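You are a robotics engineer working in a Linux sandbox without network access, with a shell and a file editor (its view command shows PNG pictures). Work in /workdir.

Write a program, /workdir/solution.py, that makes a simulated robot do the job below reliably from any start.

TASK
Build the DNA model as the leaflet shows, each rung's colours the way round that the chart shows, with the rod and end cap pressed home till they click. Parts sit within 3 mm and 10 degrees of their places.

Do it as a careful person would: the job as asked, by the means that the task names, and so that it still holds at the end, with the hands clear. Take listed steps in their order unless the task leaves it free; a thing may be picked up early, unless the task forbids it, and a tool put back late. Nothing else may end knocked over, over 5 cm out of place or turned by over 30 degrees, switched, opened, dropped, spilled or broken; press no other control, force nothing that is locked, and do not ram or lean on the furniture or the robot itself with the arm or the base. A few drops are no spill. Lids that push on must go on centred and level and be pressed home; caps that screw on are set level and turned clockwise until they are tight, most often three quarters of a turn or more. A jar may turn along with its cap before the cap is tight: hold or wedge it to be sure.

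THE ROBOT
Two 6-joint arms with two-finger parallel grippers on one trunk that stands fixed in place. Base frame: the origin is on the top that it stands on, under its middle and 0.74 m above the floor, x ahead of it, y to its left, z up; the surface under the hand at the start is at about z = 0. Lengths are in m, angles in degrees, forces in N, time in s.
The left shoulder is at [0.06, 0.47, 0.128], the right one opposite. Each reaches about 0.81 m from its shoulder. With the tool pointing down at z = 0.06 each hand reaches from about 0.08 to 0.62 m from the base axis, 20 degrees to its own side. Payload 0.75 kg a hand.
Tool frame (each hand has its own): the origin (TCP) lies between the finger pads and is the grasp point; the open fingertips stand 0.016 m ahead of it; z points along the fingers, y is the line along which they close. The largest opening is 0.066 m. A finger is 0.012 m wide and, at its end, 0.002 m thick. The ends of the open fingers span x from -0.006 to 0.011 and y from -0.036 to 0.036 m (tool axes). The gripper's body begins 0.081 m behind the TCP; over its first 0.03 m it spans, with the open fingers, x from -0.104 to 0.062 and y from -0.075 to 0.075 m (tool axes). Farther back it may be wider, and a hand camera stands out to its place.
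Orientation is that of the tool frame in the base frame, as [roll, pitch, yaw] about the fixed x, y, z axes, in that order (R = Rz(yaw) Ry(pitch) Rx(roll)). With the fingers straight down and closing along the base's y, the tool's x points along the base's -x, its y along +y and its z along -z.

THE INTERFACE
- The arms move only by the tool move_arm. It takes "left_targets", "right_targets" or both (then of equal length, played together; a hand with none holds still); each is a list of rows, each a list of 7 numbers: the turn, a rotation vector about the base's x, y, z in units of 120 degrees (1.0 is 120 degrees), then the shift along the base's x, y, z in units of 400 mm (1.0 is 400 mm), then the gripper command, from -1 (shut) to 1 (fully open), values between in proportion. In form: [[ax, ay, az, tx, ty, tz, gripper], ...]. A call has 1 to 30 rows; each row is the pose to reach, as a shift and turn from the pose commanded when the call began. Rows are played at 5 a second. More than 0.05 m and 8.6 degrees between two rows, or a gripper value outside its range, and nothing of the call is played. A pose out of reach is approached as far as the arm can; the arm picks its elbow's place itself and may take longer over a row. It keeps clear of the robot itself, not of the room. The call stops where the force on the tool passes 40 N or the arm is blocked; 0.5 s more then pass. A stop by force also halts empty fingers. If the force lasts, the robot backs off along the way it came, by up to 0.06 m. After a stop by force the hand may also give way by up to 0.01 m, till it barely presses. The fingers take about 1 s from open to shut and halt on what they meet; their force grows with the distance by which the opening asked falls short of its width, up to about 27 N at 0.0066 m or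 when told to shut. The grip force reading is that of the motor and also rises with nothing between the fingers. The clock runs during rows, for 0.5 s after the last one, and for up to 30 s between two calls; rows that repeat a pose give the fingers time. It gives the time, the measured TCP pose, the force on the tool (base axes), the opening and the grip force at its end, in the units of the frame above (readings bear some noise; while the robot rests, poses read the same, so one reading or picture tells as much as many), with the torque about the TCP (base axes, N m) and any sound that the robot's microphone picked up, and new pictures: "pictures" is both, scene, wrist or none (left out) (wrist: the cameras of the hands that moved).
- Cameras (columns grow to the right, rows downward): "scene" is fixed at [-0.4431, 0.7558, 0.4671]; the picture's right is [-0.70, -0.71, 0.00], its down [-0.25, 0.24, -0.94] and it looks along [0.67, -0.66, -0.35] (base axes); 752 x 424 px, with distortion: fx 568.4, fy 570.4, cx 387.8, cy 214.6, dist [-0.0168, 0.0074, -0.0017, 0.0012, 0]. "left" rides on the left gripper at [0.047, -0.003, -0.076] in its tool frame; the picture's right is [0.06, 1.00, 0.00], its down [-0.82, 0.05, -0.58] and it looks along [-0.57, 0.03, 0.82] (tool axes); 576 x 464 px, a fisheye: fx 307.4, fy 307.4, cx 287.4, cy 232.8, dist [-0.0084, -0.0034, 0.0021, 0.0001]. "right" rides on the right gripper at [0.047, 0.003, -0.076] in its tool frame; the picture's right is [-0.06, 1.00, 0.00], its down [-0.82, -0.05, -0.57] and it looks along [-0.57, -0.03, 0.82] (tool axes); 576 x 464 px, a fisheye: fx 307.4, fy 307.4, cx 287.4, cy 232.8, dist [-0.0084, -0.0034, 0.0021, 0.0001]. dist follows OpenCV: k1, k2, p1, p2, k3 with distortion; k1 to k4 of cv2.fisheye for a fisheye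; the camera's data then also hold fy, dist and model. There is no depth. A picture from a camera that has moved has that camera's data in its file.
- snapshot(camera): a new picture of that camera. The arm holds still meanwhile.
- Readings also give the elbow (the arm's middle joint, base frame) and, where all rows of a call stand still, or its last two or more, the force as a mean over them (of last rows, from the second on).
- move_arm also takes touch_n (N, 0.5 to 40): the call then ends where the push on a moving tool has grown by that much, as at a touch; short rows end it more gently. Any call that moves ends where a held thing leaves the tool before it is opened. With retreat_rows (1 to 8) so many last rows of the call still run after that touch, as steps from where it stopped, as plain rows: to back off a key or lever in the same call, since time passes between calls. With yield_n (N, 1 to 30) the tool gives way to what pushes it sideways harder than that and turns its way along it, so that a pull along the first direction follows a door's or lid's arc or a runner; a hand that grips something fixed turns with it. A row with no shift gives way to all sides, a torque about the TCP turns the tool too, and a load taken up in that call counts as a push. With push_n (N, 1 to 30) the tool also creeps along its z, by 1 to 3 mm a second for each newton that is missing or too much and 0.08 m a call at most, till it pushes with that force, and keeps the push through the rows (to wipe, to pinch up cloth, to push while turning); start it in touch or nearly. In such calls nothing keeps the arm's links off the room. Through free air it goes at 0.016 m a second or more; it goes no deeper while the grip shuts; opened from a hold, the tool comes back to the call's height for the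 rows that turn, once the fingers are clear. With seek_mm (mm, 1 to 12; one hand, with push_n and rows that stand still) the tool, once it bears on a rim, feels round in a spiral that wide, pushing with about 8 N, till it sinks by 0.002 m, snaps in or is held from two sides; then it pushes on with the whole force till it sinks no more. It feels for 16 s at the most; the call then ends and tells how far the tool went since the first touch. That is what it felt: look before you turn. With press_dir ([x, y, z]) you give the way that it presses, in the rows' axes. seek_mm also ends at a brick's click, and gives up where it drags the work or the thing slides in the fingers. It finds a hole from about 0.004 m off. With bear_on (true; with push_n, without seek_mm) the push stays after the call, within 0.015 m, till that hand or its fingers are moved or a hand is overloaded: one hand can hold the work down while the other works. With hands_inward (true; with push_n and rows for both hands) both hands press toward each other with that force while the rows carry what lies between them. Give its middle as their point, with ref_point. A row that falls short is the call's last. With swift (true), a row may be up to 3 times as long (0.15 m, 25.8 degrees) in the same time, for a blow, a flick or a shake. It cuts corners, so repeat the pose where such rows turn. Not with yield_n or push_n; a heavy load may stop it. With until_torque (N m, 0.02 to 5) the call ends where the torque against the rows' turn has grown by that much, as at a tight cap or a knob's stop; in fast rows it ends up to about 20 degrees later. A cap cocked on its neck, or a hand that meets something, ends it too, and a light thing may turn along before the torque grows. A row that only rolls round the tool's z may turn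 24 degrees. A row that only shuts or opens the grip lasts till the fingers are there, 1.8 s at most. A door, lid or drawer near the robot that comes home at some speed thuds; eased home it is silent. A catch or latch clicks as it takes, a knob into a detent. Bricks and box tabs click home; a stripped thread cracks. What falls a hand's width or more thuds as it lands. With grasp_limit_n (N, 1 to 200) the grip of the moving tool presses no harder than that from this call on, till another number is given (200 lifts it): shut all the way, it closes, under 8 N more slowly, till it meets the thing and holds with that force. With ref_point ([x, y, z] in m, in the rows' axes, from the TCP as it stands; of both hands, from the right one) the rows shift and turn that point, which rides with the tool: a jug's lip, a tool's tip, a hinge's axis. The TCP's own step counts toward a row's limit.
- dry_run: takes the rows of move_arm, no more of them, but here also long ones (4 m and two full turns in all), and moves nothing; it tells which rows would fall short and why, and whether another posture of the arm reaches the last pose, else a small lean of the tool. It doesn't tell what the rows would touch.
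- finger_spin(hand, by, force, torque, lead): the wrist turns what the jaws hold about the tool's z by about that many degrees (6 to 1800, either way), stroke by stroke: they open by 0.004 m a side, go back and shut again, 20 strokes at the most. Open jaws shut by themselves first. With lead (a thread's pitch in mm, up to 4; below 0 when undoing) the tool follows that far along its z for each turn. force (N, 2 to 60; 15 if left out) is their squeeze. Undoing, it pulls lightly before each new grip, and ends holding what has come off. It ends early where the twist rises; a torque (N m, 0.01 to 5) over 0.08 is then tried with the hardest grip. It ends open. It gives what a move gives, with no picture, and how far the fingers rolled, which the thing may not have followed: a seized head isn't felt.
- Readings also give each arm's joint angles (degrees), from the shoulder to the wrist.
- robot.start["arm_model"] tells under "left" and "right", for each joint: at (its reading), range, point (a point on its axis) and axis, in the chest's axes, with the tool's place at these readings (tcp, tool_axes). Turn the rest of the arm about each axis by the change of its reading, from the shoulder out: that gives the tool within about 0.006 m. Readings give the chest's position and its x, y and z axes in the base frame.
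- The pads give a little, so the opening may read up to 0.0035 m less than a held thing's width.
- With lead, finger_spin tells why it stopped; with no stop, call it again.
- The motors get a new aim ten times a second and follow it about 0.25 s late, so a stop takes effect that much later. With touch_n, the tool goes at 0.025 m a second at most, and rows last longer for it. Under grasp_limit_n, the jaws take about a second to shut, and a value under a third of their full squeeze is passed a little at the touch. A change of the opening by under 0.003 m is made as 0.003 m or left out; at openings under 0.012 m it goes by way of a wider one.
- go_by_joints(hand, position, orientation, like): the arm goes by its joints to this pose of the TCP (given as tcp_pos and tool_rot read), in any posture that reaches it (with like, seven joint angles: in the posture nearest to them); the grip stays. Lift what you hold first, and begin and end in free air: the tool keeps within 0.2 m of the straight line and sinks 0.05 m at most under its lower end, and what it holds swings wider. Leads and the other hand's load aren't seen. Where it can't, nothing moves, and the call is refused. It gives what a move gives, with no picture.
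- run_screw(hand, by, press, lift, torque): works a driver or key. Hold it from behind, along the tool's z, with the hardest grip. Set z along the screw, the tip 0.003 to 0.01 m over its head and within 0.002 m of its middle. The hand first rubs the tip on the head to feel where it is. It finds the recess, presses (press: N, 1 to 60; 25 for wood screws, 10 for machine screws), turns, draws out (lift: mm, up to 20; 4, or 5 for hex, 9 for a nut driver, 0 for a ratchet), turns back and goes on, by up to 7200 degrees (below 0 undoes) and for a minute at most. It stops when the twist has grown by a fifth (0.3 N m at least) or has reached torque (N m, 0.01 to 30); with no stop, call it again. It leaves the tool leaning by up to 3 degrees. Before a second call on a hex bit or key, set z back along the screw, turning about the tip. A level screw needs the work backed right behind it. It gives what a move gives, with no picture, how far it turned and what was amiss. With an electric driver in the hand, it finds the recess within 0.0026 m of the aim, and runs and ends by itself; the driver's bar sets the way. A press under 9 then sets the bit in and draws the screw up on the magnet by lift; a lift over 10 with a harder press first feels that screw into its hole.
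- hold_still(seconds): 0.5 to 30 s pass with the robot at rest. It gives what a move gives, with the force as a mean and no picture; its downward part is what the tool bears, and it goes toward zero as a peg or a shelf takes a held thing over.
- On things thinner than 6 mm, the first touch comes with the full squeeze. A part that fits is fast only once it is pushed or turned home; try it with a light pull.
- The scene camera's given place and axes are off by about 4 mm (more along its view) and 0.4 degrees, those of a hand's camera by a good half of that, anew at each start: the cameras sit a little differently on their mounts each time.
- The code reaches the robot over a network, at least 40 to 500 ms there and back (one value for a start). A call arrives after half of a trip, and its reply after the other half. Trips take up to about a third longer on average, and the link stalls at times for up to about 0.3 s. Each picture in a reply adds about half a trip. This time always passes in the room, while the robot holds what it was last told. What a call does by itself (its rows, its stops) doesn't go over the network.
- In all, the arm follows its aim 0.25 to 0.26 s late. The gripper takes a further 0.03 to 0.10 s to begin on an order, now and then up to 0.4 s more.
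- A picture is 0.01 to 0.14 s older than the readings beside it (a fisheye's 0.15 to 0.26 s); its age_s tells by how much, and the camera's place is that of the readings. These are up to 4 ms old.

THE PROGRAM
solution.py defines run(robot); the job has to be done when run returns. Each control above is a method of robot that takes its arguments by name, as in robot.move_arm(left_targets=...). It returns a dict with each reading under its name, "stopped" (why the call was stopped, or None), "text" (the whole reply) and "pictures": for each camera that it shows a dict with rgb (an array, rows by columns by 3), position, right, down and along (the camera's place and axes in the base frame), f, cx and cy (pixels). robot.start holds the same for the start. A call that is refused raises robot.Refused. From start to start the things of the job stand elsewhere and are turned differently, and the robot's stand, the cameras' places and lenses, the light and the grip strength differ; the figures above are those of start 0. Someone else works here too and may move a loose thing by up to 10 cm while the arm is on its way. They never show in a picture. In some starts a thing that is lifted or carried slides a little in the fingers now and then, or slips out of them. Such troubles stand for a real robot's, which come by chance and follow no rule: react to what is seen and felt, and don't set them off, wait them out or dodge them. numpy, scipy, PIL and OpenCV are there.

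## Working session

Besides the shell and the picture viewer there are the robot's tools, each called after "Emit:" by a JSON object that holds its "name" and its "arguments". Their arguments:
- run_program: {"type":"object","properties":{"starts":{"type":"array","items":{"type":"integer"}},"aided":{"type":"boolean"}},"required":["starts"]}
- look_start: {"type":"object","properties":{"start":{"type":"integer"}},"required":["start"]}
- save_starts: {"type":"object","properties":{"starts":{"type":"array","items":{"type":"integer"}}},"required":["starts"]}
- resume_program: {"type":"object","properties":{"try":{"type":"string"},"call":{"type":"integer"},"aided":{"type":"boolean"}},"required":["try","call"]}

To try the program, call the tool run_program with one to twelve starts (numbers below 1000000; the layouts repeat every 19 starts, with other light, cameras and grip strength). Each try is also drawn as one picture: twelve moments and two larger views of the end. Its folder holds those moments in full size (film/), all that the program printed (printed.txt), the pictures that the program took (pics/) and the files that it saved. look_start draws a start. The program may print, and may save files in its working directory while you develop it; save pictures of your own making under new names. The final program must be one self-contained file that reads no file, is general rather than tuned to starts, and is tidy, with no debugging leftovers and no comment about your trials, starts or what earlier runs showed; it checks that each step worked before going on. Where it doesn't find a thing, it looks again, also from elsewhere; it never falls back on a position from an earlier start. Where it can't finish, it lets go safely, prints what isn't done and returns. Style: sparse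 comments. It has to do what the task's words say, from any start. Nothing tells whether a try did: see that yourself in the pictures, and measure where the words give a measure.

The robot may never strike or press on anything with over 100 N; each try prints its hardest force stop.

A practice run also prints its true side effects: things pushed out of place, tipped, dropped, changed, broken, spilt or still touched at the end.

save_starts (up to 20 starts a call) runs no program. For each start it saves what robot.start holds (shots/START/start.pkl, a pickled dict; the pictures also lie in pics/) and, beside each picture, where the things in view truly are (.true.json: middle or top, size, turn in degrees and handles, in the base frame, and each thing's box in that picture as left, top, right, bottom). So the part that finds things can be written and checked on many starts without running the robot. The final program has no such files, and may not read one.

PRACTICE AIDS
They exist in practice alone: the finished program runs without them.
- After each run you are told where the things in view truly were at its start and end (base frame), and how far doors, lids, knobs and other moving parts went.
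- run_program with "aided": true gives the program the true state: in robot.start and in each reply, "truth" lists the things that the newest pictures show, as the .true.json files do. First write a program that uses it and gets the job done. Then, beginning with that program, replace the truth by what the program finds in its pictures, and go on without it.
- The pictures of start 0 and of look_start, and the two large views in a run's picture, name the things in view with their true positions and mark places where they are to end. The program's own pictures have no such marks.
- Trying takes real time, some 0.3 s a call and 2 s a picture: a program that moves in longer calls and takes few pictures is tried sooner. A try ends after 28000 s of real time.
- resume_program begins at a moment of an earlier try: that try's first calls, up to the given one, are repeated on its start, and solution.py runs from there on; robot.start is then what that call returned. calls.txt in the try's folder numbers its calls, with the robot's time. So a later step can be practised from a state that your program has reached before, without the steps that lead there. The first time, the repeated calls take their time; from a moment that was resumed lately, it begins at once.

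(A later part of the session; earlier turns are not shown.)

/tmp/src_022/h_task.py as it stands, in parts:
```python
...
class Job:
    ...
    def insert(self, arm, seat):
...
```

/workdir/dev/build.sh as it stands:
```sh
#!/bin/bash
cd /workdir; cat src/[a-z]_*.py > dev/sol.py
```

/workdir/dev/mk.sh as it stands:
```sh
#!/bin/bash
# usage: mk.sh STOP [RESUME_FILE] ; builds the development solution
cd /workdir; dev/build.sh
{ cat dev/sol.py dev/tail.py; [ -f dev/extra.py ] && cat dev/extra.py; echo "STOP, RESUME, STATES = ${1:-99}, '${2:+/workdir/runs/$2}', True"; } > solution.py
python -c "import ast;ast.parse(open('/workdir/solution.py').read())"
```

```bash
cd /workdir; cat src/h_task.py
```

```text
# ---------------------------------------------------------------- the job

# Places of the left tool for looking round: x, y, z, heading, pitch, camera up. The right one's are mirrored.
PARK = (.3, .42, .32, 0, 90, False)
SURVEY = [(.4, .42, .32, 0, 90, False), (.4, .2, .31, 0, 90, False), (.26, .16, .31, 0, 95, False),
          (.24, .42, .32, 0, 95, False), (.17, .25, .31, -20, 100, False), (.27, .07, .29, -70, 70, False),
          (.3, .04, .29, -100, 50, True), (.3, .04, .16, -100, 50, True), (.27, .06, .16, -25, 55, True),
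          (.27, .06, .29, -25, 50, True)]
HOMEWARD = (.27, .12, .3, 0, 90, False)

STEPS = ([(kind, ON_FOOT[kind]) for kind in ('plate', 'rod', 'spacer')]
         + [(kind, turn(a * DEG) @ shift(z=FIRST_RUNG + k * RISE)) for k, (kind, a) in enumerate(CHART)]
         + [('cap', ON_FOOT['cap'])])

# How far a part may shift (mm) and turn (degrees) in the fingers.
IN_HAND = dict(red=(4, 1, 4, 1, 8, 4), yellow=(4, 1, 4, 1, 8, 4), spacer=(4, 1, 4, .5, 1, 1), cap=(4, 1, 4, .5, 1, 1),
               plate=(2, .2, 2, .2, 4, .2), rod=(2, 1, .5, 2, 8, 1))
ON_ROD = np.r_[1 * MM, 1 * MM, 4 * MM, 2 * DEG, 2 * DEG, 10 * DEG]
IN_SLOT = np.r_[2 * MM, 1 * MM, 4 * MM, 4 * DEG, 6 * DEG, 1 * DEG]
GUESSES = [np.zeros(3)] * 2 + [CIRCLE[6 * k % 16] * (1.2 + .15 * k) * MM for k in range(14)]
FINGERTIP = np.array([-2.7, 0, 16]) * MM
HOVER, STIR = 26 * MM, (1.5, 2.5, 3.5)


def station(arm, x, y, z, heading, pitch, camera_up):
    s = SIDES[arm.side]
    return hand(heading * s * DEG, pitch * DEG, (x, y * s, z), camera_up)


def mouth(kind, seat):
    """How far above its seat a part first meets the model, and how far above that it is clear of it."""
    return dict(plate=21 * MM, rod=30 * MM).get(kind, ROD_TOP) - seat[2, 3], HOVER + 18 * MM * (kind == 'rod')


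class Job:
    def __init__(self, robot):
        self.robot, self.arms, self.room = robot, [Arm(robot, side) for side in SIDES], Room()
        self.lean, self.searches, self.unpressed = np.zeros(3), 0, False
        self.aim = self.seat = self.placed = None

    @property
    def foot(self):
        return self.room.model[0]

    def survey(self):
        """Looks over the table with both hands, calibrates them by what they see, and maps the things."""
        room, views = Room(), []
        for arm in self.arms:
            inward = .2 * (shoulder(arm.side) - arm.T[:3, 3])
            arm.glide(shift(*inward[:2], .32 - arm.T[2, 3]) @ arm.T, 30 * MM)
        for arm in self.arms:
            arm.swing(ik(arm.side, station(arm, *PARK)))
        for arm in self.arms:
            for place in SURVEY + [HOMEWARD, PARK]:
                arm.swing(ik(arm.side, station(arm, *place)))
                views += [arm.look()] if place in SURVEY else []
            find_mount(views[-len(SURVEY):][:5])
        room.things = calibrate_roughly(views)
        room.find_ground(views)
        for arm in self.arms:
            arm.wall = room.wall
        room.things = [t for t in room.things if room.table[cell(t.p)]]
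        for kind in ('foot', 'holder'):
            room.locate(kind, views)
        calibrate_finely(views, room.things)
        for view in views:
            view.prepare()
            room.update(view)
        self.room = room

    def search(self):
        """Looks over the table again with the empty hands, each time from other places."""
        room, views = self.room, []
        self.searches += 1
        aside = shift(*CIRCLE[5 * self.searches % 16] * .03 + (0, 0, .02))
        for arm in (arm for arm in self.arms if not arm.held):
            arm.width = OPEN
            for T in Space(room).usable(arm, [aside @ station(arm, *place) for place in SURVEY[:6]]):
                self.travel(arm, T)
                views.append(arm.look())
        room.locate('foot', views)
        if len(room.model) < 3:
            room.locate('holder', views)
        for view in views:
            room.update(view)
        print('  SEARCH', sorted((t.kind, *t.p[:2].round(2).tolist()) for t in room.of(*LOOSE))) #dbg

    def park(self, arm):
        place = station(arm, *PARK)
        if arm.held:
            place = max((pose(rz(a) @ arm.T[:3, :3], place[:3, 3]) for a in np.arange(0, 360, 15) * DEG),
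                        key=lambda T: min(arm.leeway(ik(arm.side, T)), .2) - .1 * span(ik(arm.side, T), arm.q))
        if norm((arm.T - place)[:3, 3]) > .03:
            self.follow(arm, place)

    def travel(self, arm, goal):
        for other in self.arms:
            if other is not arm:
                self.park(other)
        self.follow(arm, goal)

    def follow(self, arm, goal):
        way = Space(self.room, [arm.held]).route(arm, goal)
        if span(arm.q, way[0]) > 1 * MM:
            arm.glide(fk(arm.side, way[0]), 25 * MM)
        for q in way[1:]:
            arm.swing(q)
        if span(way[-1], ik(arm.side, goal)) > 1 * MM:
            arm.glide(goal, 25 * MM)

    def examine(self, part):
        """Looks at a fallen part from several sides to find how it rests."""
        space, views = Space(self.room), []
        poses = [hand(heading * DEG, pitch * DEG, part.middle) @ shift(z=-back * MM)
                 for pitch, back in ((112, 75), (50, 75), (90, 140)) for heading in (0, 180, 90, 270)]
        arm = max(self.arms, key=lambda arm: len(space.usable(arm, poses)))
        arm.width = OPEN
        for T in space.usable(arm, poses)[:4]:
            with suppress(Trouble):
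                self.travel(arm, T)
                views.append(arm.look())
                self.room.update(views[-1])
                show(views[-1], part, 0, 0, part.T) #dbg
            if part not in self.room.things:
                return
        part.fallen = False
        if not settle(views, part, self.room.things):
            self.room.things.remove(part)

    def inspect(self, arm, part, grip):
        """Looks at a part from close by. Tells whether it lies as the plan assumed."""
        room, assumed = self.room, part.T
        arm.width = OPEN
        self.travel(arm, part.T @ grip.T @ BACK)
        view = arm.look()
        room.update(view)
        if part not in room.things:
            return False
        if not room.confirm(view, part):
            raise Trouble('it is not where it was')
        if part.kind == 'spacer' and tilt(part.T) < 50 * DEG and not find_teeth(view, part, room.things):
            raise Trouble('its teeth do not show')
        far, turned = apart(assumed, part.T)
        return far < 15 * MM and turned < 8 * DEG

    @staticmethod
    def close_on(arm, part, grip):
        tool = part.T @ grip.T
        arm.width, arm.pinch = grip.gape, grip
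        for _ in range(3):
            free = arm.creep(tool, tool[:3, 2], (16, 9, 4, 0))
            if not free or apart(arm.T, tool)[0] < 2.5 * MM:
                break
        if free:
            arm.grip(0)
        print('   opening', arm.opening, (untwist(inv(grip.T) @ inv(part.T) @ arm.T) / np.r_[[MM] * 3, [DEG] * 3]).round(1)) #dbg
        if not grip.fits(arm.opening):
            arm.let_go()
            arm.glide(tool @ BACK)
            raise Trouble('the grip missed')
        x, _, z, _, pivot, _ = untwist(inv(arm.T) @ tool)
        part.T = arm.T @ twist((x, 0, z, 0, pivot, 0)) @ inv(grip.T)
        arm.take(part)

    def pick(self, arm, part, grip):
        self.close_on(arm, part, grip)
        if part in self.room.stored:
            self.room.stored.remove(part)
            arm.glide(raised(arm.T, 45 * MM), 5 * MM)

    def lay(self, arm, place):
        part, tool = arm.held, place @ inv(arm.hold)
        self.travel(arm, raised(tool, 30 * MM))
        arm.creep(tool, DOWN, (14, 6, 0))
        arm.let_go()
        part.T, part.laid = on_table(part.T @ shift(*MIDDLE)), place[:3, 2]
        part.fallen = tilt(place) > 1 * DEG or arm.pinch in TURNING.get(part.kind, ())
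        arm.glide(arm.T @ BACK)

    def tool_at(self, arm, seat, height):
        """The tool's pose with its part at some height over the seat, following the rod's lean."""
        return shift(*self.lean * (seat[2, 3] + height) / ROD_TOP) @ raised(self.foot.T @ seat, height) @ inv(arm.hold)

    def see_model(self, view):
        put(self.room.model, on_table(self.foot.T))
        return self.room.refit(view, self.room.model, STANDING)

    def take_aim(self, arm, over):
        """Looks from behind and beside a pose over the model, and finds the foot or the rod's top. Gives the view."""
        room, back, aside = self.room, -unit(over[:3, 0] * (1, 1, 0)), over[:3, 1]
        if aside @ (self.foot.p - over[:3, 3]) < -.02:
            aside = -aside
        poses = [shift(*b * back + a * aside) @ over for b in (.04, .018) for a in (.028, -.028)]
        for T in Space(room, [arm.held]).usable(arm, poses)[:2]:
            self.travel(arm, T)
            view = arm.look()
            lean = find_top(view, self.foot.p + (0, 0, ROD_TOP), [arm.held] if arm.held else []) if len(room.model) > 2 else None
            self.lean = np.zeros(3) if lean is None else lean
            if lean is not None or self.see_model(view):
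                return view
        raise Trouble('the model is not where it was')

    def see_hold(self, arm, view):
        """Finds the part in the fingers. Tells whether it is still held well enough to be fitted."""
        part = arm.held
        frame = pose(part.T[:3, :3] @ rz(np.arctan2(*arm.pinch.T[1::-1, 1]) - np.pi / 2), move(arm.T, PINCH))
        spread = np.repeat((MM, DEG), 3) * IN_HAND[part.kind]
        seen = self.room.refit(view, [part], spread, reaches=(12, 8, 5, 3, 2), frame=frame)
        arm.take(part)
        slid = untwist(inv(arm.hold @ arm.pinch.T @ shift(*PINCH)) @ shift(*PINCH))
        print('   HOLD', part.kind, seen, (slid / np.r_[[MM] * 3, [DEG] * 3]).round(1)) #dbg
        return part.kind not in LOOSE or seen and norm(slid[:3]) < 5.5 * MM and abs(slid[4]) < 8 * DEG

    @staticmethod
    def sink(arm, target, slack, radii):
        """Lowers a part to a pose, stirring it in ever wider circles if it catches. Tells whether it got there."""
        arm.glide(target, 2.5 * MM, free=False)
        for radius in radii:
            if (arm.T - target)[2, 3] > slack:
                print('   stir', radius, ((arm.T - target)[:3, 3] / MM).round(1)) #dbg
                arm.play([ik(arm.side, shift(*p) @ target) for p in CIRCLE * radius * MM], free=False)
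        print('   SINK', arm.held.kind, ((arm.T - target)[:3, 3] / MM).round(1)) #dbg
        return (arm.T - target)[2, 3] < slack

    def enter(self, arm, seat):
        """Sets a part on its opening, and lifts it off again to try anew, till it sinks in."""
        kind = arm.held.kind
        (top, hover), depth = mouth(kind, seat), (9 if kind in LOOSE else 6) * MM
        for guess in GUESSES:
            if not self.see_hold(arm, self.take_aim(arm, self.tool_at(arm, seat, top + hover))):
                arm.pinch = copy(arm.pinch)
                return False
            rim = shift(*guess) @ self.tool_at(arm, seat, top)
            free = arm.creep(rim, DOWN, [left for left in (hover / MM - 3, 30, 21, 12, 7, 3.5) if left < hover / MM - 2])
            if free and self.sink(arm, raised(rim, -depth), depth / 2, () if kind in LOOSE else STIR) or arm.clicked:
                return True
            early = (arm.T - rim)[2, 3]
            if kind not in LOOSE and early > 3 * MM:
                print('   EARLY', early) #dbg
                arm.hold = arm.hold @ shift(z=-early)
            arm.glide(raised(arm.T, hover + 5 * MM), 8 * MM)
        raise Trouble('it does not go in')

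    def lower(self, arm, seat):
        """Brings a part down to its seat, and presses it home if it is one that clicks."""
        kind, height = arm.held.kind, (arm.held.T - self.foot.T @ seat)[2, 3]
        for left in np.linspace(height, 8 * MM, int(height / .07) + 2)[1:] if height > 14 * MM else ():
            if arm.glide(self.tool_at(arm, seat, left), 6 * MM)[2] < -12 * MM:
                return
        self.sink(arm, self.tool_at(arm, seat, -2 * MM), 4 * MM, STIR if kind == 'plate' else ())
        if kind in CLICKING and not arm.clicked:
            arm.press(PINCH, 24, (10 if kind == 'rod' else 3) * MM)

    def release(self, arm, seat):
        self.placed = arm, arm.held, seat
        with suppress(Trouble):
            self.lower(arm, seat)
        arm.let_go()
        arm.glide(arm.T @ BACK)

    def see_seat(self, view, part, due):
        """Finds a part that has been let go on the model. Tells whether it is there."""
        others, trials = [t for t in self.room.things if t is not part], []
        for a in (0, 12, -12, 24, -24, 36, -36, 54, -54, 72, -72, 90, -90) if part.kind in PAIRS else (0,):
            part.T = due @ turn(a * DEG)
            share, _ = fit([view], [part], others, IN_SLOT if part.kind == 'plate' else ON_ROD)
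            trials.append((view.mismatch(others + [part], due[:3, 3], .06), part.T))
            show(view, part, share, _, due) #dbg
            if share > .6:
                break
        mismatch, part.T = min(trials, key=lambda trial: trial[0])
        print('   THERE', part.kind, round(mismatch, 3), round(view.mismatch(others, due[:3, 3], .06), 3)) #dbg
        return mismatch < view.mismatch(others, due[:3, 3], .06)

    def verify(self, arm, part, seat):
        """Accepts the part that was let go on the model if it is in its seat, and else takes it again."""
        room, stand = self.room, self.foot.T @ seat @ arm.pinch.T @ BACK
        if apart(arm.T, stand)[0] > .03:
            self.travel(arm, stand)
        view = arm.look()
        if not self.see_model(view):
            raise Trouble('the model is not where it was')
        due = self.foot.T @ seat
        if not self.see_seat(view, part, due) and not (part.kind in CLICKING and arm.clicked):
            self.placed = None
            room.things.remove(part)
            raise Trouble('it is not on the model')
        if part.kind == 'spacer':
            find_teeth(view, part, room.things)
        off = untwist(inv(due) @ part.T)
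        print('   CHECK', part.kind, (off / np.r_[[MM] * 3, [DEG] * 3]).round(1), arm.clicked) #dbg
        if part.kind in CLICKING or abs(off[2]) < 2.4 * MM and np.abs(off[4:]).max() < 8 * DEG:
            part.T, self.placed = due, None
            self.unpressed = part.kind in CLICKING and not arm.clicked
            room.model.append(part)
            return
        self.close_on(arm, part, arm.pinch)
        if part.kind != 'plate':
            with suppress(Trouble):
                arm.glide(raised(arm.T, 3 * MM))
                arm.glide(self.tool_at(arm, seat, 7 * MM))
        self.release(arm, seat)

    def push_home(self, part):
        """Presses on a part's top with the shut fingers till it clicks."""
        space, top = Space(self.room), move(part.T, (0, 0, part.shape[-1][1][2]))
        ways = [(arm, hand(heading * DEG, pitch * DEG, top) @ shift(*-FINGERTIP))
                for arm in self.arms for heading in range(0, 360, 15) for pitch in (85, 70, 55)]
        arm, T = max(ways, key=lambda way: space.ease(way[0], raised(way[1], 5 * MM), 0, HOVER) - way[1][2, 2] * 5 * DEG)
        arm.width, arm.clicked = 0, False
        for _ in range(3):
            if part.kind == 'rod':
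                self.take_aim(arm, raised(T, HOVER))
            else:
                self.travel(arm, raised(T, HOVER))
            arm.creep(shift(*self.lean) @ T, DOWN, (HOVER / MM - 3, 13, 8, 4, 1))
            arm.press(FINGERTIP, 33, 9 * MM)
            arm.glide(raised(arm.T, HOVER + 5 * MM), 8 * MM)
            if arm.clicked:
                self.unpressed = False
                return
        raise Trouble('it does not click')

    def advance(self, kind, seat):
        """Makes the next move towards a step."""
        if not self.room.things:
            self.survey()
        if not self.room.model:
            raise Trouble('the foot is not in sight')
        if self.unpressed:
            return self.push_home(self.room.model[-1])
        if self.placed:
            return self.verify(*self.placed)
        for part in self.room.of(*LOOSE):
            if part.fallen and part in self.room.things and not any(arm.held for arm in self.arms):
                self.examine(part)
        part, arm, grip, part.T, place, last = plan(self.room, self.arms, kind, self.foot.T @ seat, sum(mouth(kind, seat)))
        print('  move', kind, arm.side, grip.name, part.p.round(3), place[:3, 3].round(3), last) #dbg
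        if not arm.held:
            self.aim = arm, part.T @ grip.T
            if not self.inspect(arm, part, grip):
                return
            self.pick(arm, part, grip)
        self.aim = arm, place @ grip.T
        if not last:
            return self.lay(arm, place)
        self.seat, arm.clicked = pose(rz(yaw(inv(self.foot.T) @ place)), seat[:3, 3]), False
        if self.enter(arm, self.seat):
            self.release(arm, self.seat)

    def recover(self):
        """After a failed move: shuns its posture, feels what the hands still hold, and looks round."""
        if self.aim:
            arm, T = self.aim
            arm.shunned.append(ik(arm.side, T))
        self.aim, reply = None, self.robot.hold_still(seconds=1)
        for arm in self.arms:
            arm.note(reply)
            if arm.held and not arm.pinch.fits(arm.opening):
                print('  LOST', arm.held.kind, arm.held.p.round(3), arm.opening) #dbg
                part, arm.held = arm.held, None
                if self.seat is not None and norm(part.p[:2] - (self.foot.T @ self.seat)[:2, 3]) < 15 * MM:
                    self.placed, part.T = (arm, part, self.seat), self.foot.T @ self.seat
                else:
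                    self.room.things.remove(part)
        if self.room.things:
            self.search()
        for part in self.room.about():
            part.fallen |= part.askew

    def step(self, kind, seat):
        count, trouble, self.seat = max(len(self.room.model), 1), None, None
        for _ in range(24):
            try:
                if trouble:
                    self.recover()
                trouble = None
                self.advance(kind, seat)
            except Trouble as error:
                trouble = error
                print('  TROUBLE', kind, error) #dbg
                note_trouble(kind, error) #dbg
            if len(self.room.model) > count and not self.unpressed:
                for arm in self.arms:
                    arm.shunned = []
                return
        raise trouble or Trouble('it does not stay in place')

    def withdraw(self):
        """Lays down what the hands still hold, and takes them clear."""
        for arm in self.arms:
            with suppress(Trouble):
                if arm.held and not self.placed:
                    way = set_down(self.room, Space(self.room, [arm.held]), arm.held, in_hand(arm))
                    if way:
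                        self.lay(arm, way[-1])
            with suppress(Trouble):
                if arm.held:
                    height = move(arm.held.T, points_of(arm.held.kind))[:, 2].min()
                    arm.creep(raised(arm.T, -height), DOWN, np.arange(height / MM, 0, -5))
            with suppress(Trouble):
                if arm.held:
                    arm.let_go()
                    arm.glide(arm.T @ BACK)
        for arm in self.arms:
            with suppress(Trouble):
                self.park(arm)

    def build(self):
        if not self.room.things: self.survey() #dbg
        for k, (kind, seat) in enumerate(STEPS):
            if k < len(self.room.model) - 1: continue #dbg
            checkpoint(self) #dbg
            try:
                self.step(kind, seat)
            except Trouble as error:
                left = [f'{kind} rung' if kind in PAIRS else kind for kind, _ in STEPS[k:]]
                print(f'Stopped at the {left[0]}: {error}. Not fitted: {", ".join(left)}.')
                break
        self.withdraw()
        checkpoint(self) #dbg


def run(robot):
    Job(robot).build()
```

```bash
cd /workdir; rm -f dev/extra.py; dev/mk.sh 99; cat dev/tail.py; python -c "
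import sys; sys.path.insert(0,'dev'); import sol"; python -m pyflakes dev/sol.py 2>&1 | head
```

```text
import pickle as _pk, io as _io, traceback as _tb
np.set_printoptions(suppress=True, linewidth=200)
import builtins as _b
_LOG = []
def print(*a):
    if not _LOG: _LOG.append(open('log.txt', 'w'))
    _b.print(*a, file=_LOG[0], flush=True)
class _Rec:
    def __init__(s, robot):
        s._r, s.start, s.Refused, s.n, s.last = robot, robot.start, robot.Refused, 0, robot.start
        s.truth = robot.start.get('truth', []); s._f = open('rec.pkl', 'wb'); _pk.dump(('start', {}, robot.start), s._f)
    def __getattr__(s, name):
        def call(**kw):
            r = getattr(s._r, name)(**kw); s.n += 1
            if 'time' in r: s.last = r
            if 'truth' in r and r.get('pictures'): s.truth = r['truth']
            _pk.dump((name, kw, r), s._f); s._f.flush()
            extra = [k for k in r if k not in _KNOWN and not k.startswith(('left', 'right'))]
            if extra: print('   REPLY', s.n, {k: r[k] for k in extra})
            return r
        return call
_KNOWN = ('head pan, tilt', 'hardest press of base, trunk or arm so far', 'stops so far', 'stopped', 'text', 'time', 'chest position', 'chest axes', 'truth', 'pictures', 'taken')
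_J = {}
class _Un(_pk.Unpickler):
    def find_class(s, m, n): return globals()[n] if n in ('Job', 'Arm', 'Room', 'Thing', 'Geometry', 'Grip') else super().find_class(m, n)
def _plain(o, seen):
    if type(o).__name__ in ('Job', 'Arm', 'Room', 'Thing', 'Geometry', 'Grip'):
        if id(o) not in seen:
            seen[id(o)] = d = {'__c': type(o).__name__}
            d.update({k: _plain(v, seen) for k, v in o.__dict__.items() if k not in ('robot', 'shape')})
        return seen[id(o)]
    if isinstance(o, (list, tuple)): return type(o)(_plain(v, seen) for v in o)
    return o
def _live(o, seen, robot=None):
    if isinstance(o, dict) and '__c' in o:
        if id(o) not in seen:
            seen[id(o)] = x = object.__new__(globals()[o['__c']])
            x.__dict__.update({k: _live(v, seen, robot) for k, v in o.items() if k != '__c'})
            if o['__c'] == 'Thing': x.shape = SHAPES[x.kind]
            if o['__c'] in ('Arm', 'Job'): x.robot = robot
            for k, v in dict(Thing=dict(fallen=False, laid=np.zeros(3)), Arm=dict(shunned=[], wall=-.65), Job=dict(searches=0, aim=None, placed=None, seat=None, unpressed=False)).get(o['__c'], {}).items(): x.__dict__.setdefault(k, v)
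        return seen[id(o)]
    if isinstance(o, (list, tuple)): return type(o)(_live(v, seen, robot) for v in o)
    return o
class _Stop(BaseException): pass
def _tower():
    tr = getattr(_J['robot'], 'truth', [])
    f = [t for t in tr if 'foot' in t['name']]
    if not f: return ''
    f = f[0]; c = np.array(f['centre'])
    on = sorted([t for t in tr if t is not f and norm(np.array(t['centre'][:2]) - c[:2]) < .05 and t['centre'][2] > .02], key=lambda t: t['centre'][2])
    return 'foot %s %d | ' % (f['centre'][:2], f['yaw']) + ' '.join('%s:z%d,a%d,t%d,d%d' % (t['name'][:3], t['foot_top_z'][0] * 1000 + .5, (t['yaw'] - f['yaw']) % 360, t['tilt'], norm(np.array(t['centre'][:2]) - c[:2]) * 1000 + .5) for t in on)
def checkpoint(job):
    robot, k = _J['robot'], len(job.room.model) - 1
    _pk.dump((_plain(job, {}), k, robot.n), open('ck%02d.pkl' % k, 'wb'))
    print('TRUE', _tower())
    print('STEP', k, (STEPS + [('done',)])[k][0], 'after call', robot.n, 't %.0f' % robot.last['time'])
    if k >= STOP: raise _Stop()
def note_trouble(kind, error):
    _J.setdefault('troubles', []).append('%d:%s:%s' % (_J['robot'].n, kind, str(error)[:70]))
    print('TRUE', _tower())
    if len(_J['troubles']) > 7: raise _Stop()
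def show(v, thing, share, count, before, S=2):
    job, n = _J['job'], _J['robot'].n
    d = untwist(inv(before) @ thing.T) / np.r_[[MM] * 3, [DEG] * 3]
    print('  ', n, 'fit', thing.kind, 'share %.2f' % share, count, d.round(1))
    things, tag = job.room.things, 'v'
    _pk.dump((_plain(job, {}), before, [a.geometry for a in job.arms].index(v.geometry), v.opening), open('st%03d_%s.pkl' % (n, tag), 'wb')) if STATES else 0
    im = cv2.resize(np.ascontiguousarray(v.rgb[:, :, ::-1]).astype(np.uint8), None, fx=S, fy=S, interpolation=cv2.INTER_CUBIC)
    for t in things:
        if norm(t.p - v.eye) > .42: continue
        W = move(t.T, outline(t.shape, move(inv(t.T), v.eye))[0])
        ok = cast(things, v.eye, unit(W - v.eye))[0] > norm(W - v.eye) - .0012
        for u in np.clip(v.project(W[ok]), -9, 999): cv2.circle(im, tuple(np.round((u + .5) * S - .5).astype(int).tolist()), 1, (255, 0, 255), -1)
    cv2.imwrite('ov%03d_%s.jpg' % (n, tag), im)
def run(robot):
    robot = _Rec(robot)
    try:
        if RESUME:
            d, _, robot.n = _pk.load(open(RESUME, 'rb'))
            job = _live(d, {}, robot)
        else: job = Job(robot)
        _J['job'], _J['robot'] = job, robot
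        job.build()
    except _Stop: pass
    except Exception as e:
        print(_tb.format_exc()); _b.print('FAILED', repr(e), [f.name for f in _tb.extract_tb(e.__traceback__)][1:])
    _b.print(len(job.room.model) - 1, 'steps;', _J.get('troubles', ''))
    print('END', _tower())
python3.13: No module named pyflakes
```

Emit:
{"name": "run_program", "arguments": {"starts": [4,17,23,36], "aided": true}}

```text
start 4: the program ran to its end; ended at 1177 s after 623 calls; force stops 0; side effects: none; picture: runs/033_start4/film.png
truly, at the start (base frame, m): model foot middle [0.421, 0.037, 0.017], turned -100.0 degrees; black spacer middle [0.203, 0.395, 0.01], turned -20.0 degrees; red and green rung middle [0.288, -0.196, 0.012], turned -85.0 degrees; red and green rung middle [0.388, 0.305, 0.012], turned -4.0 degrees; yellow and blue rung middle [0.421, 0.495, 0.012], turned -170.0 degrees; yellow and blue rung middle [0.432, 0.169, 0.012], turned -173.0 degrees; yellow and blue rung middle [0.323, -0.468, 0.012], turned 38.0 degrees; red and green rung middle [0.395, 0.39, 0.012], turned -159.0 degrees; yellow and blue rung middle [0.436, -0.116, 0.012], turned 179.0 degrees; red and green rung middle [0.147, 0.286, 0.012], turned 111.0 degrees; red and green rung middle [0.424, 0.24, 0.012], turned 0.0 degrees; yellow and blue rung middle [0.221, 0.016, 0.012], turned -118.0 degrees; yellow and blue rung middle [0.464, -0.206, 0.012], turned -4.0 degrees; red and green rung middle [0.2, -0.327, 0.012], turned -77.0 degrees; name plate middle [0.387, -0.342, 0.043], turned 34.0 degrees; centre rod middle [0.447, -0.301, 0.13], turned -56.0 degrees
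truly, at the end (base frame, m): model foot middle [0.421, 0.037, 0.017], turned -100.0 degrees; black spacer middle [0.421, 0.037, 0.04], turned -136.0 degrees; red and green rung middle [0.422, 0.037, 0.057], turned -99.0 degrees; red and green rung middle [0.422, 0.037, 0.233], turned -59.0 degrees; yellow and blue rung middle [0.422, 0.037, 0.201], turned 50.0 degrees; yellow and blue rung middle [0.422, 0.037, 0.105], turned -167.0 degrees; yellow and blue rung middle [0.422, 0.037, 0.217], turned -94.0 degrees; red and green rung middle [0.422, 0.037, 0.073], turned 118.0 degrees; yellow and blue rung middle [0.422, 0.037, 0.121], turned -130.0 degrees; red and green rung middle [0.422, 0.037, 0.185], turned 13.0 degrees; red and green rung middle [0.422, 0.037, 0.169], turned -23.0 degrees; yellow and blue rung middle [0.422, 0.037, 0.089], turned -25.0 degrees; yellow and blue rung middle [0.422, 0.037, 0.153], turned 121.0 degrees; red and green rung middle [0.422, 0.037, 0.137], turned 87.0 degrees; name plate middle [0.377, 0.046, 0.028], turned 80.0 degrees; end cap middle [0.421, 0.037, 0.254], turned -91.0 degrees
16 steps; ['400:red:stopped in row 5 (left hand): the held thing left the tool; the comman']

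start 17: the program ran to its end; ended at 960 s after 493 calls; force stops 0; side effects: none; picture: runs/033_start17/film.png
truly, at the start (base frame, m): model foot middle [0.192, -0.039, 0.017], turned 72.0 degrees; black spacer middle [0.242, 0.221, 0.01], turned -119.0 degrees; red and green rung middle [0.277, -0.244, 0.012], turned 167.0 degrees; red and green rung middle [0.419, 0.299, 0.012], turned 67.0 degrees; yellow and blue rung middle [0.325, -0.017, 0.012], turned -85.0 degrees; yellow and blue rung middle [0.371, 0.433, 0.012], turned 147.0 degrees; yellow and blue rung middle [0.426, -0.376, 0.012], turned -5.0 degrees; red and green rung middle [0.294, 0.109, 0.012], turned 172.0 degrees; yellow and blue rung middle [0.421, -0.139, 0.012], turned -180.0 degrees; red and green rung middle [0.153, 0.127, 0.012], turned 144.0 degrees; red and green rung middle [0.438, 0.17, 0.012], turned 24.0 degrees; yellow and blue rung middle [0.441, -0.026, 0.012], turned -112.0 degrees; yellow and blue rung middle [0.428, -0.28, 0.012], turned -2.0 degrees; red and green rung middle [0.287, -0.357, 0.012], turned -26.0 degrees; name plate middle [0.258, -0.467, 0.043], turned 5.0 degrees; centre rod middle [0.33, -0.461, 0.13], turned -85.0 degrees
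truly, at the end (base frame, m): model foot middle [0.192, -0.039, 0.017], turned 72.0 degrees; black spacer middle [0.192, -0.039, 0.04], turned -145.0 degrees; red and green rung middle [0.192, -0.039, 0.137], turned -108.0 degrees; red and green rung middle [0.192, -0.039, 0.057], turned 70.0 degrees; yellow and blue rung middle [0.192, -0.039, 0.105], turned -1.0 degrees; yellow and blue rung middle [0.192, -0.039, 0.121], turned 36.0 degrees; yellow and blue rung middle [0.192, -0.039, 0.089], turned 144.0 degrees; red and green rung middle [0.192, -0.039, 0.185], turned 179.0 degrees; yellow and blue rung middle [0.193, -0.039, 0.153], turned -72.0 degrees; red and green rung middle [0.192, -0.039, 0.169], turned 144.0 degrees; red and green rung middle [0.193, -0.039, 0.233], turned 106.0 degrees; yellow and blue rung middle [0.192, -0.039, 0.201], turned -145.0 degrees; yellow and blue rung middle [0.192, -0.039, 0.217], turned 70.0 degrees; red and green rung middle [0.192, -0.038, 0.073], turned -73.0 degrees; name plate middle [0.236, -0.053, 0.028], turned 72.0 degrees; end cap middle [0.192, -0.039, 0.254], turned 33.0 degrees
16 steps;

start 23: the program ran to its end; ended at 1460 s after 758 calls; force stops 0; side effects: none; picture: runs/033_start23/film.png
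truly, at the start (base frame, m): model foot middle [0.421, 0.037, 0.017], turned -100.0 degrees; black spacer middle [0.203, 0.395, 0.01], turned -20.0 degrees; red and green rung middle [0.288, -0.196, 0.012], turned -85.0 degrees; red and green rung middle [0.388, 0.305, 0.012], turned -4.0 degrees; yellow and blue rung middle [0.421, 0.495, 0.012], turned -170.0 degrees; yellow and blue rung middle [0.432, 0.169, 0.012], turned -173.0 degrees; yellow and blue rung middle [0.323, -0.468, 0.012], turned 38.0 degrees; red and green rung middle [0.395, 0.39, 0.012], turned -159.0 degrees; yellow and blue rung middle [0.436, -0.116, 0.012], turned 179.0 degrees; red and green rung middle [0.147, 0.286, 0.012], turned 111.0 degrees; red and green rung middle [0.424, 0.24, 0.012], turned 0.0 degrees; yellow and blue rung middle [0.221, 0.016, 0.012], turned -118.0 degrees; yellow and blue rung middle [0.464, -0.206, 0.012], turned -4.0 degrees; red and green rung middle [0.2, -0.327, 0.012], turned -77.0 degrees; name plate middle [0.387, -0.342, 0.043], turned 34.0 degrees; centre rod middle [0.447, -0.301, 0.13], turned -56.0 degrees
truly, at the end (base frame, m): model foot middle [0.421, 0.037, 0.017], turned -100.0 degrees; black spacer middle [0.421, 0.037, 0.04], turned -135.0 degrees; red and green rung middle [0.422, 0.037, 0.057], turned -99.0 degrees; red and green rung middle [0.422, 0.037, 0.233], turned -52.0 degrees; yellow and blue rung middle [0.421, 0.037, 0.201], turned 54.0 degrees; yellow and blue rung middle [0.421, 0.037, 0.105], turned -167.0 degrees; yellow and blue rung middle [0.421, 0.037, 0.217], turned -89.0 degrees; red and green rung middle [0.421, 0.037, 0.073], turned 118.0 degrees; yellow and blue rung middle [0.421, 0.037, 0.121],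 turned -130.0 degrees; red and green rung middle [0.421, 0.037, 0.185], turned 16.0 degrees; red and green rung middle [0.421, 0.037, 0.169], turned -21.0 degrees; yellow and blue rung middle [0.421, 0.037, 0.089], turned -24.0 degrees; yellow and blue rung middle [0.421, 0.037, 0.153], turned 122.0 degrees; red and green rung middle [0.421, 0.037, 0.137], turned 87.0 degrees; name plate middle [0.374, 0.046, 0.028], turned 80.0 degrees; end cap middle [0.421, 0.037, 0.254], turned -102.0 degrees
16 steps; ['78:plate:the grip missed', '114:plate:the grip missed', '149:plate:the grip missed', '469:yellow:the model is not where it was', '496:yellow:the model is not where it was']

start 36: the program ran to its end; ended at 873 s after 491 calls; force stops 0; side effects: none; picture: runs/033_start36/film.png
truly, at the start (base frame, m): model foot middle [0.192, -0.039, 0.017], turned 72.0 degrees; black spacer middle [0.242, 0.221, 0.01], turned -119.0 degrees; red and green rung middle [0.277, -0.244, 0.012], turned 167.0 degrees; red and green rung middle [0.419, 0.299, 0.012], turned 67.0 degrees; yellow and blue rung middle [0.325, -0.017, 0.012], turned -85.0 degrees; yellow and blue rung middle [0.371, 0.433, 0.012], turned 147.0 degrees; yellow and blue rung middle [0.426, -0.376, 0.012], turned -5.0 degrees; red and green rung middle [0.294, 0.109, 0.012], turned 172.0 degrees; yellow and blue rung middle [0.421, -0.139, 0.012], turned -180.0 degrees; red and green rung middle [0.153, 0.127, 0.012], turned 144.0 degrees; red and green rung middle [0.438, 0.17, 0.012], turned 24.0 degrees; yellow and blue rung middle [0.441, -0.026, 0.012], turned -112.0 degrees; yellow and blue rung middle [0.428, -0.28, 0.012], turned -2.0 degrees; red and green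 rung middle [0.287, -0.357, 0.012], turned -26.0 degrees; name plate middle [0.258, -0.467, 0.043], turned 5.0 degrees; centre rod middle [0.33, -0.461, 0.13], turned -85.0 degrees
truly, at the end (base frame, m): model foot middle [0.192, -0.039, 0.017], turned 72.0 degrees; black spacer middle [0.192, -0.039, 0.04], turned -145.0 degrees; red and green rung middle [0.193, -0.039, 0.137], turned -112.0 degrees; red and green rung middle [0.192, -0.039, 0.057], turned 70.0 degrees; yellow and blue rung middle [0.192, -0.039, 0.105], turned -4.0 degrees; yellow and blue rung middle [0.192, -0.039, 0.121], turned 32.0 degrees; yellow and blue rung middle [0.192, -0.039, 0.089], turned 141.0 degrees; red and green rung middle [0.192, -0.039, 0.185], turned 177.0 degrees; yellow and blue rung middle [0.193, -0.039, 0.153], turned -76.0 degrees; red and green rung middle [0.192, -0.039, 0.169], turned 141.0 degrees; red and green rung middle [0.193, -0.039, 0.233], turned 105.0 degrees; yellow and blue rung middle [0.192, -0.039, 0.201], turned -147.0 degrees; yellow and blue rung middle [0.192, -0.039, 0.217], turned 68.0 degrees; red and green rung middle [0.192, -0.039, 0.073], turned -74.0 degrees; name plate middle [0.236, -0.053, 0.028], turned 72.0 degrees; end cap middle [0.192, -0.039, 0.254], turned 32.0 degrees
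16 steps;
```

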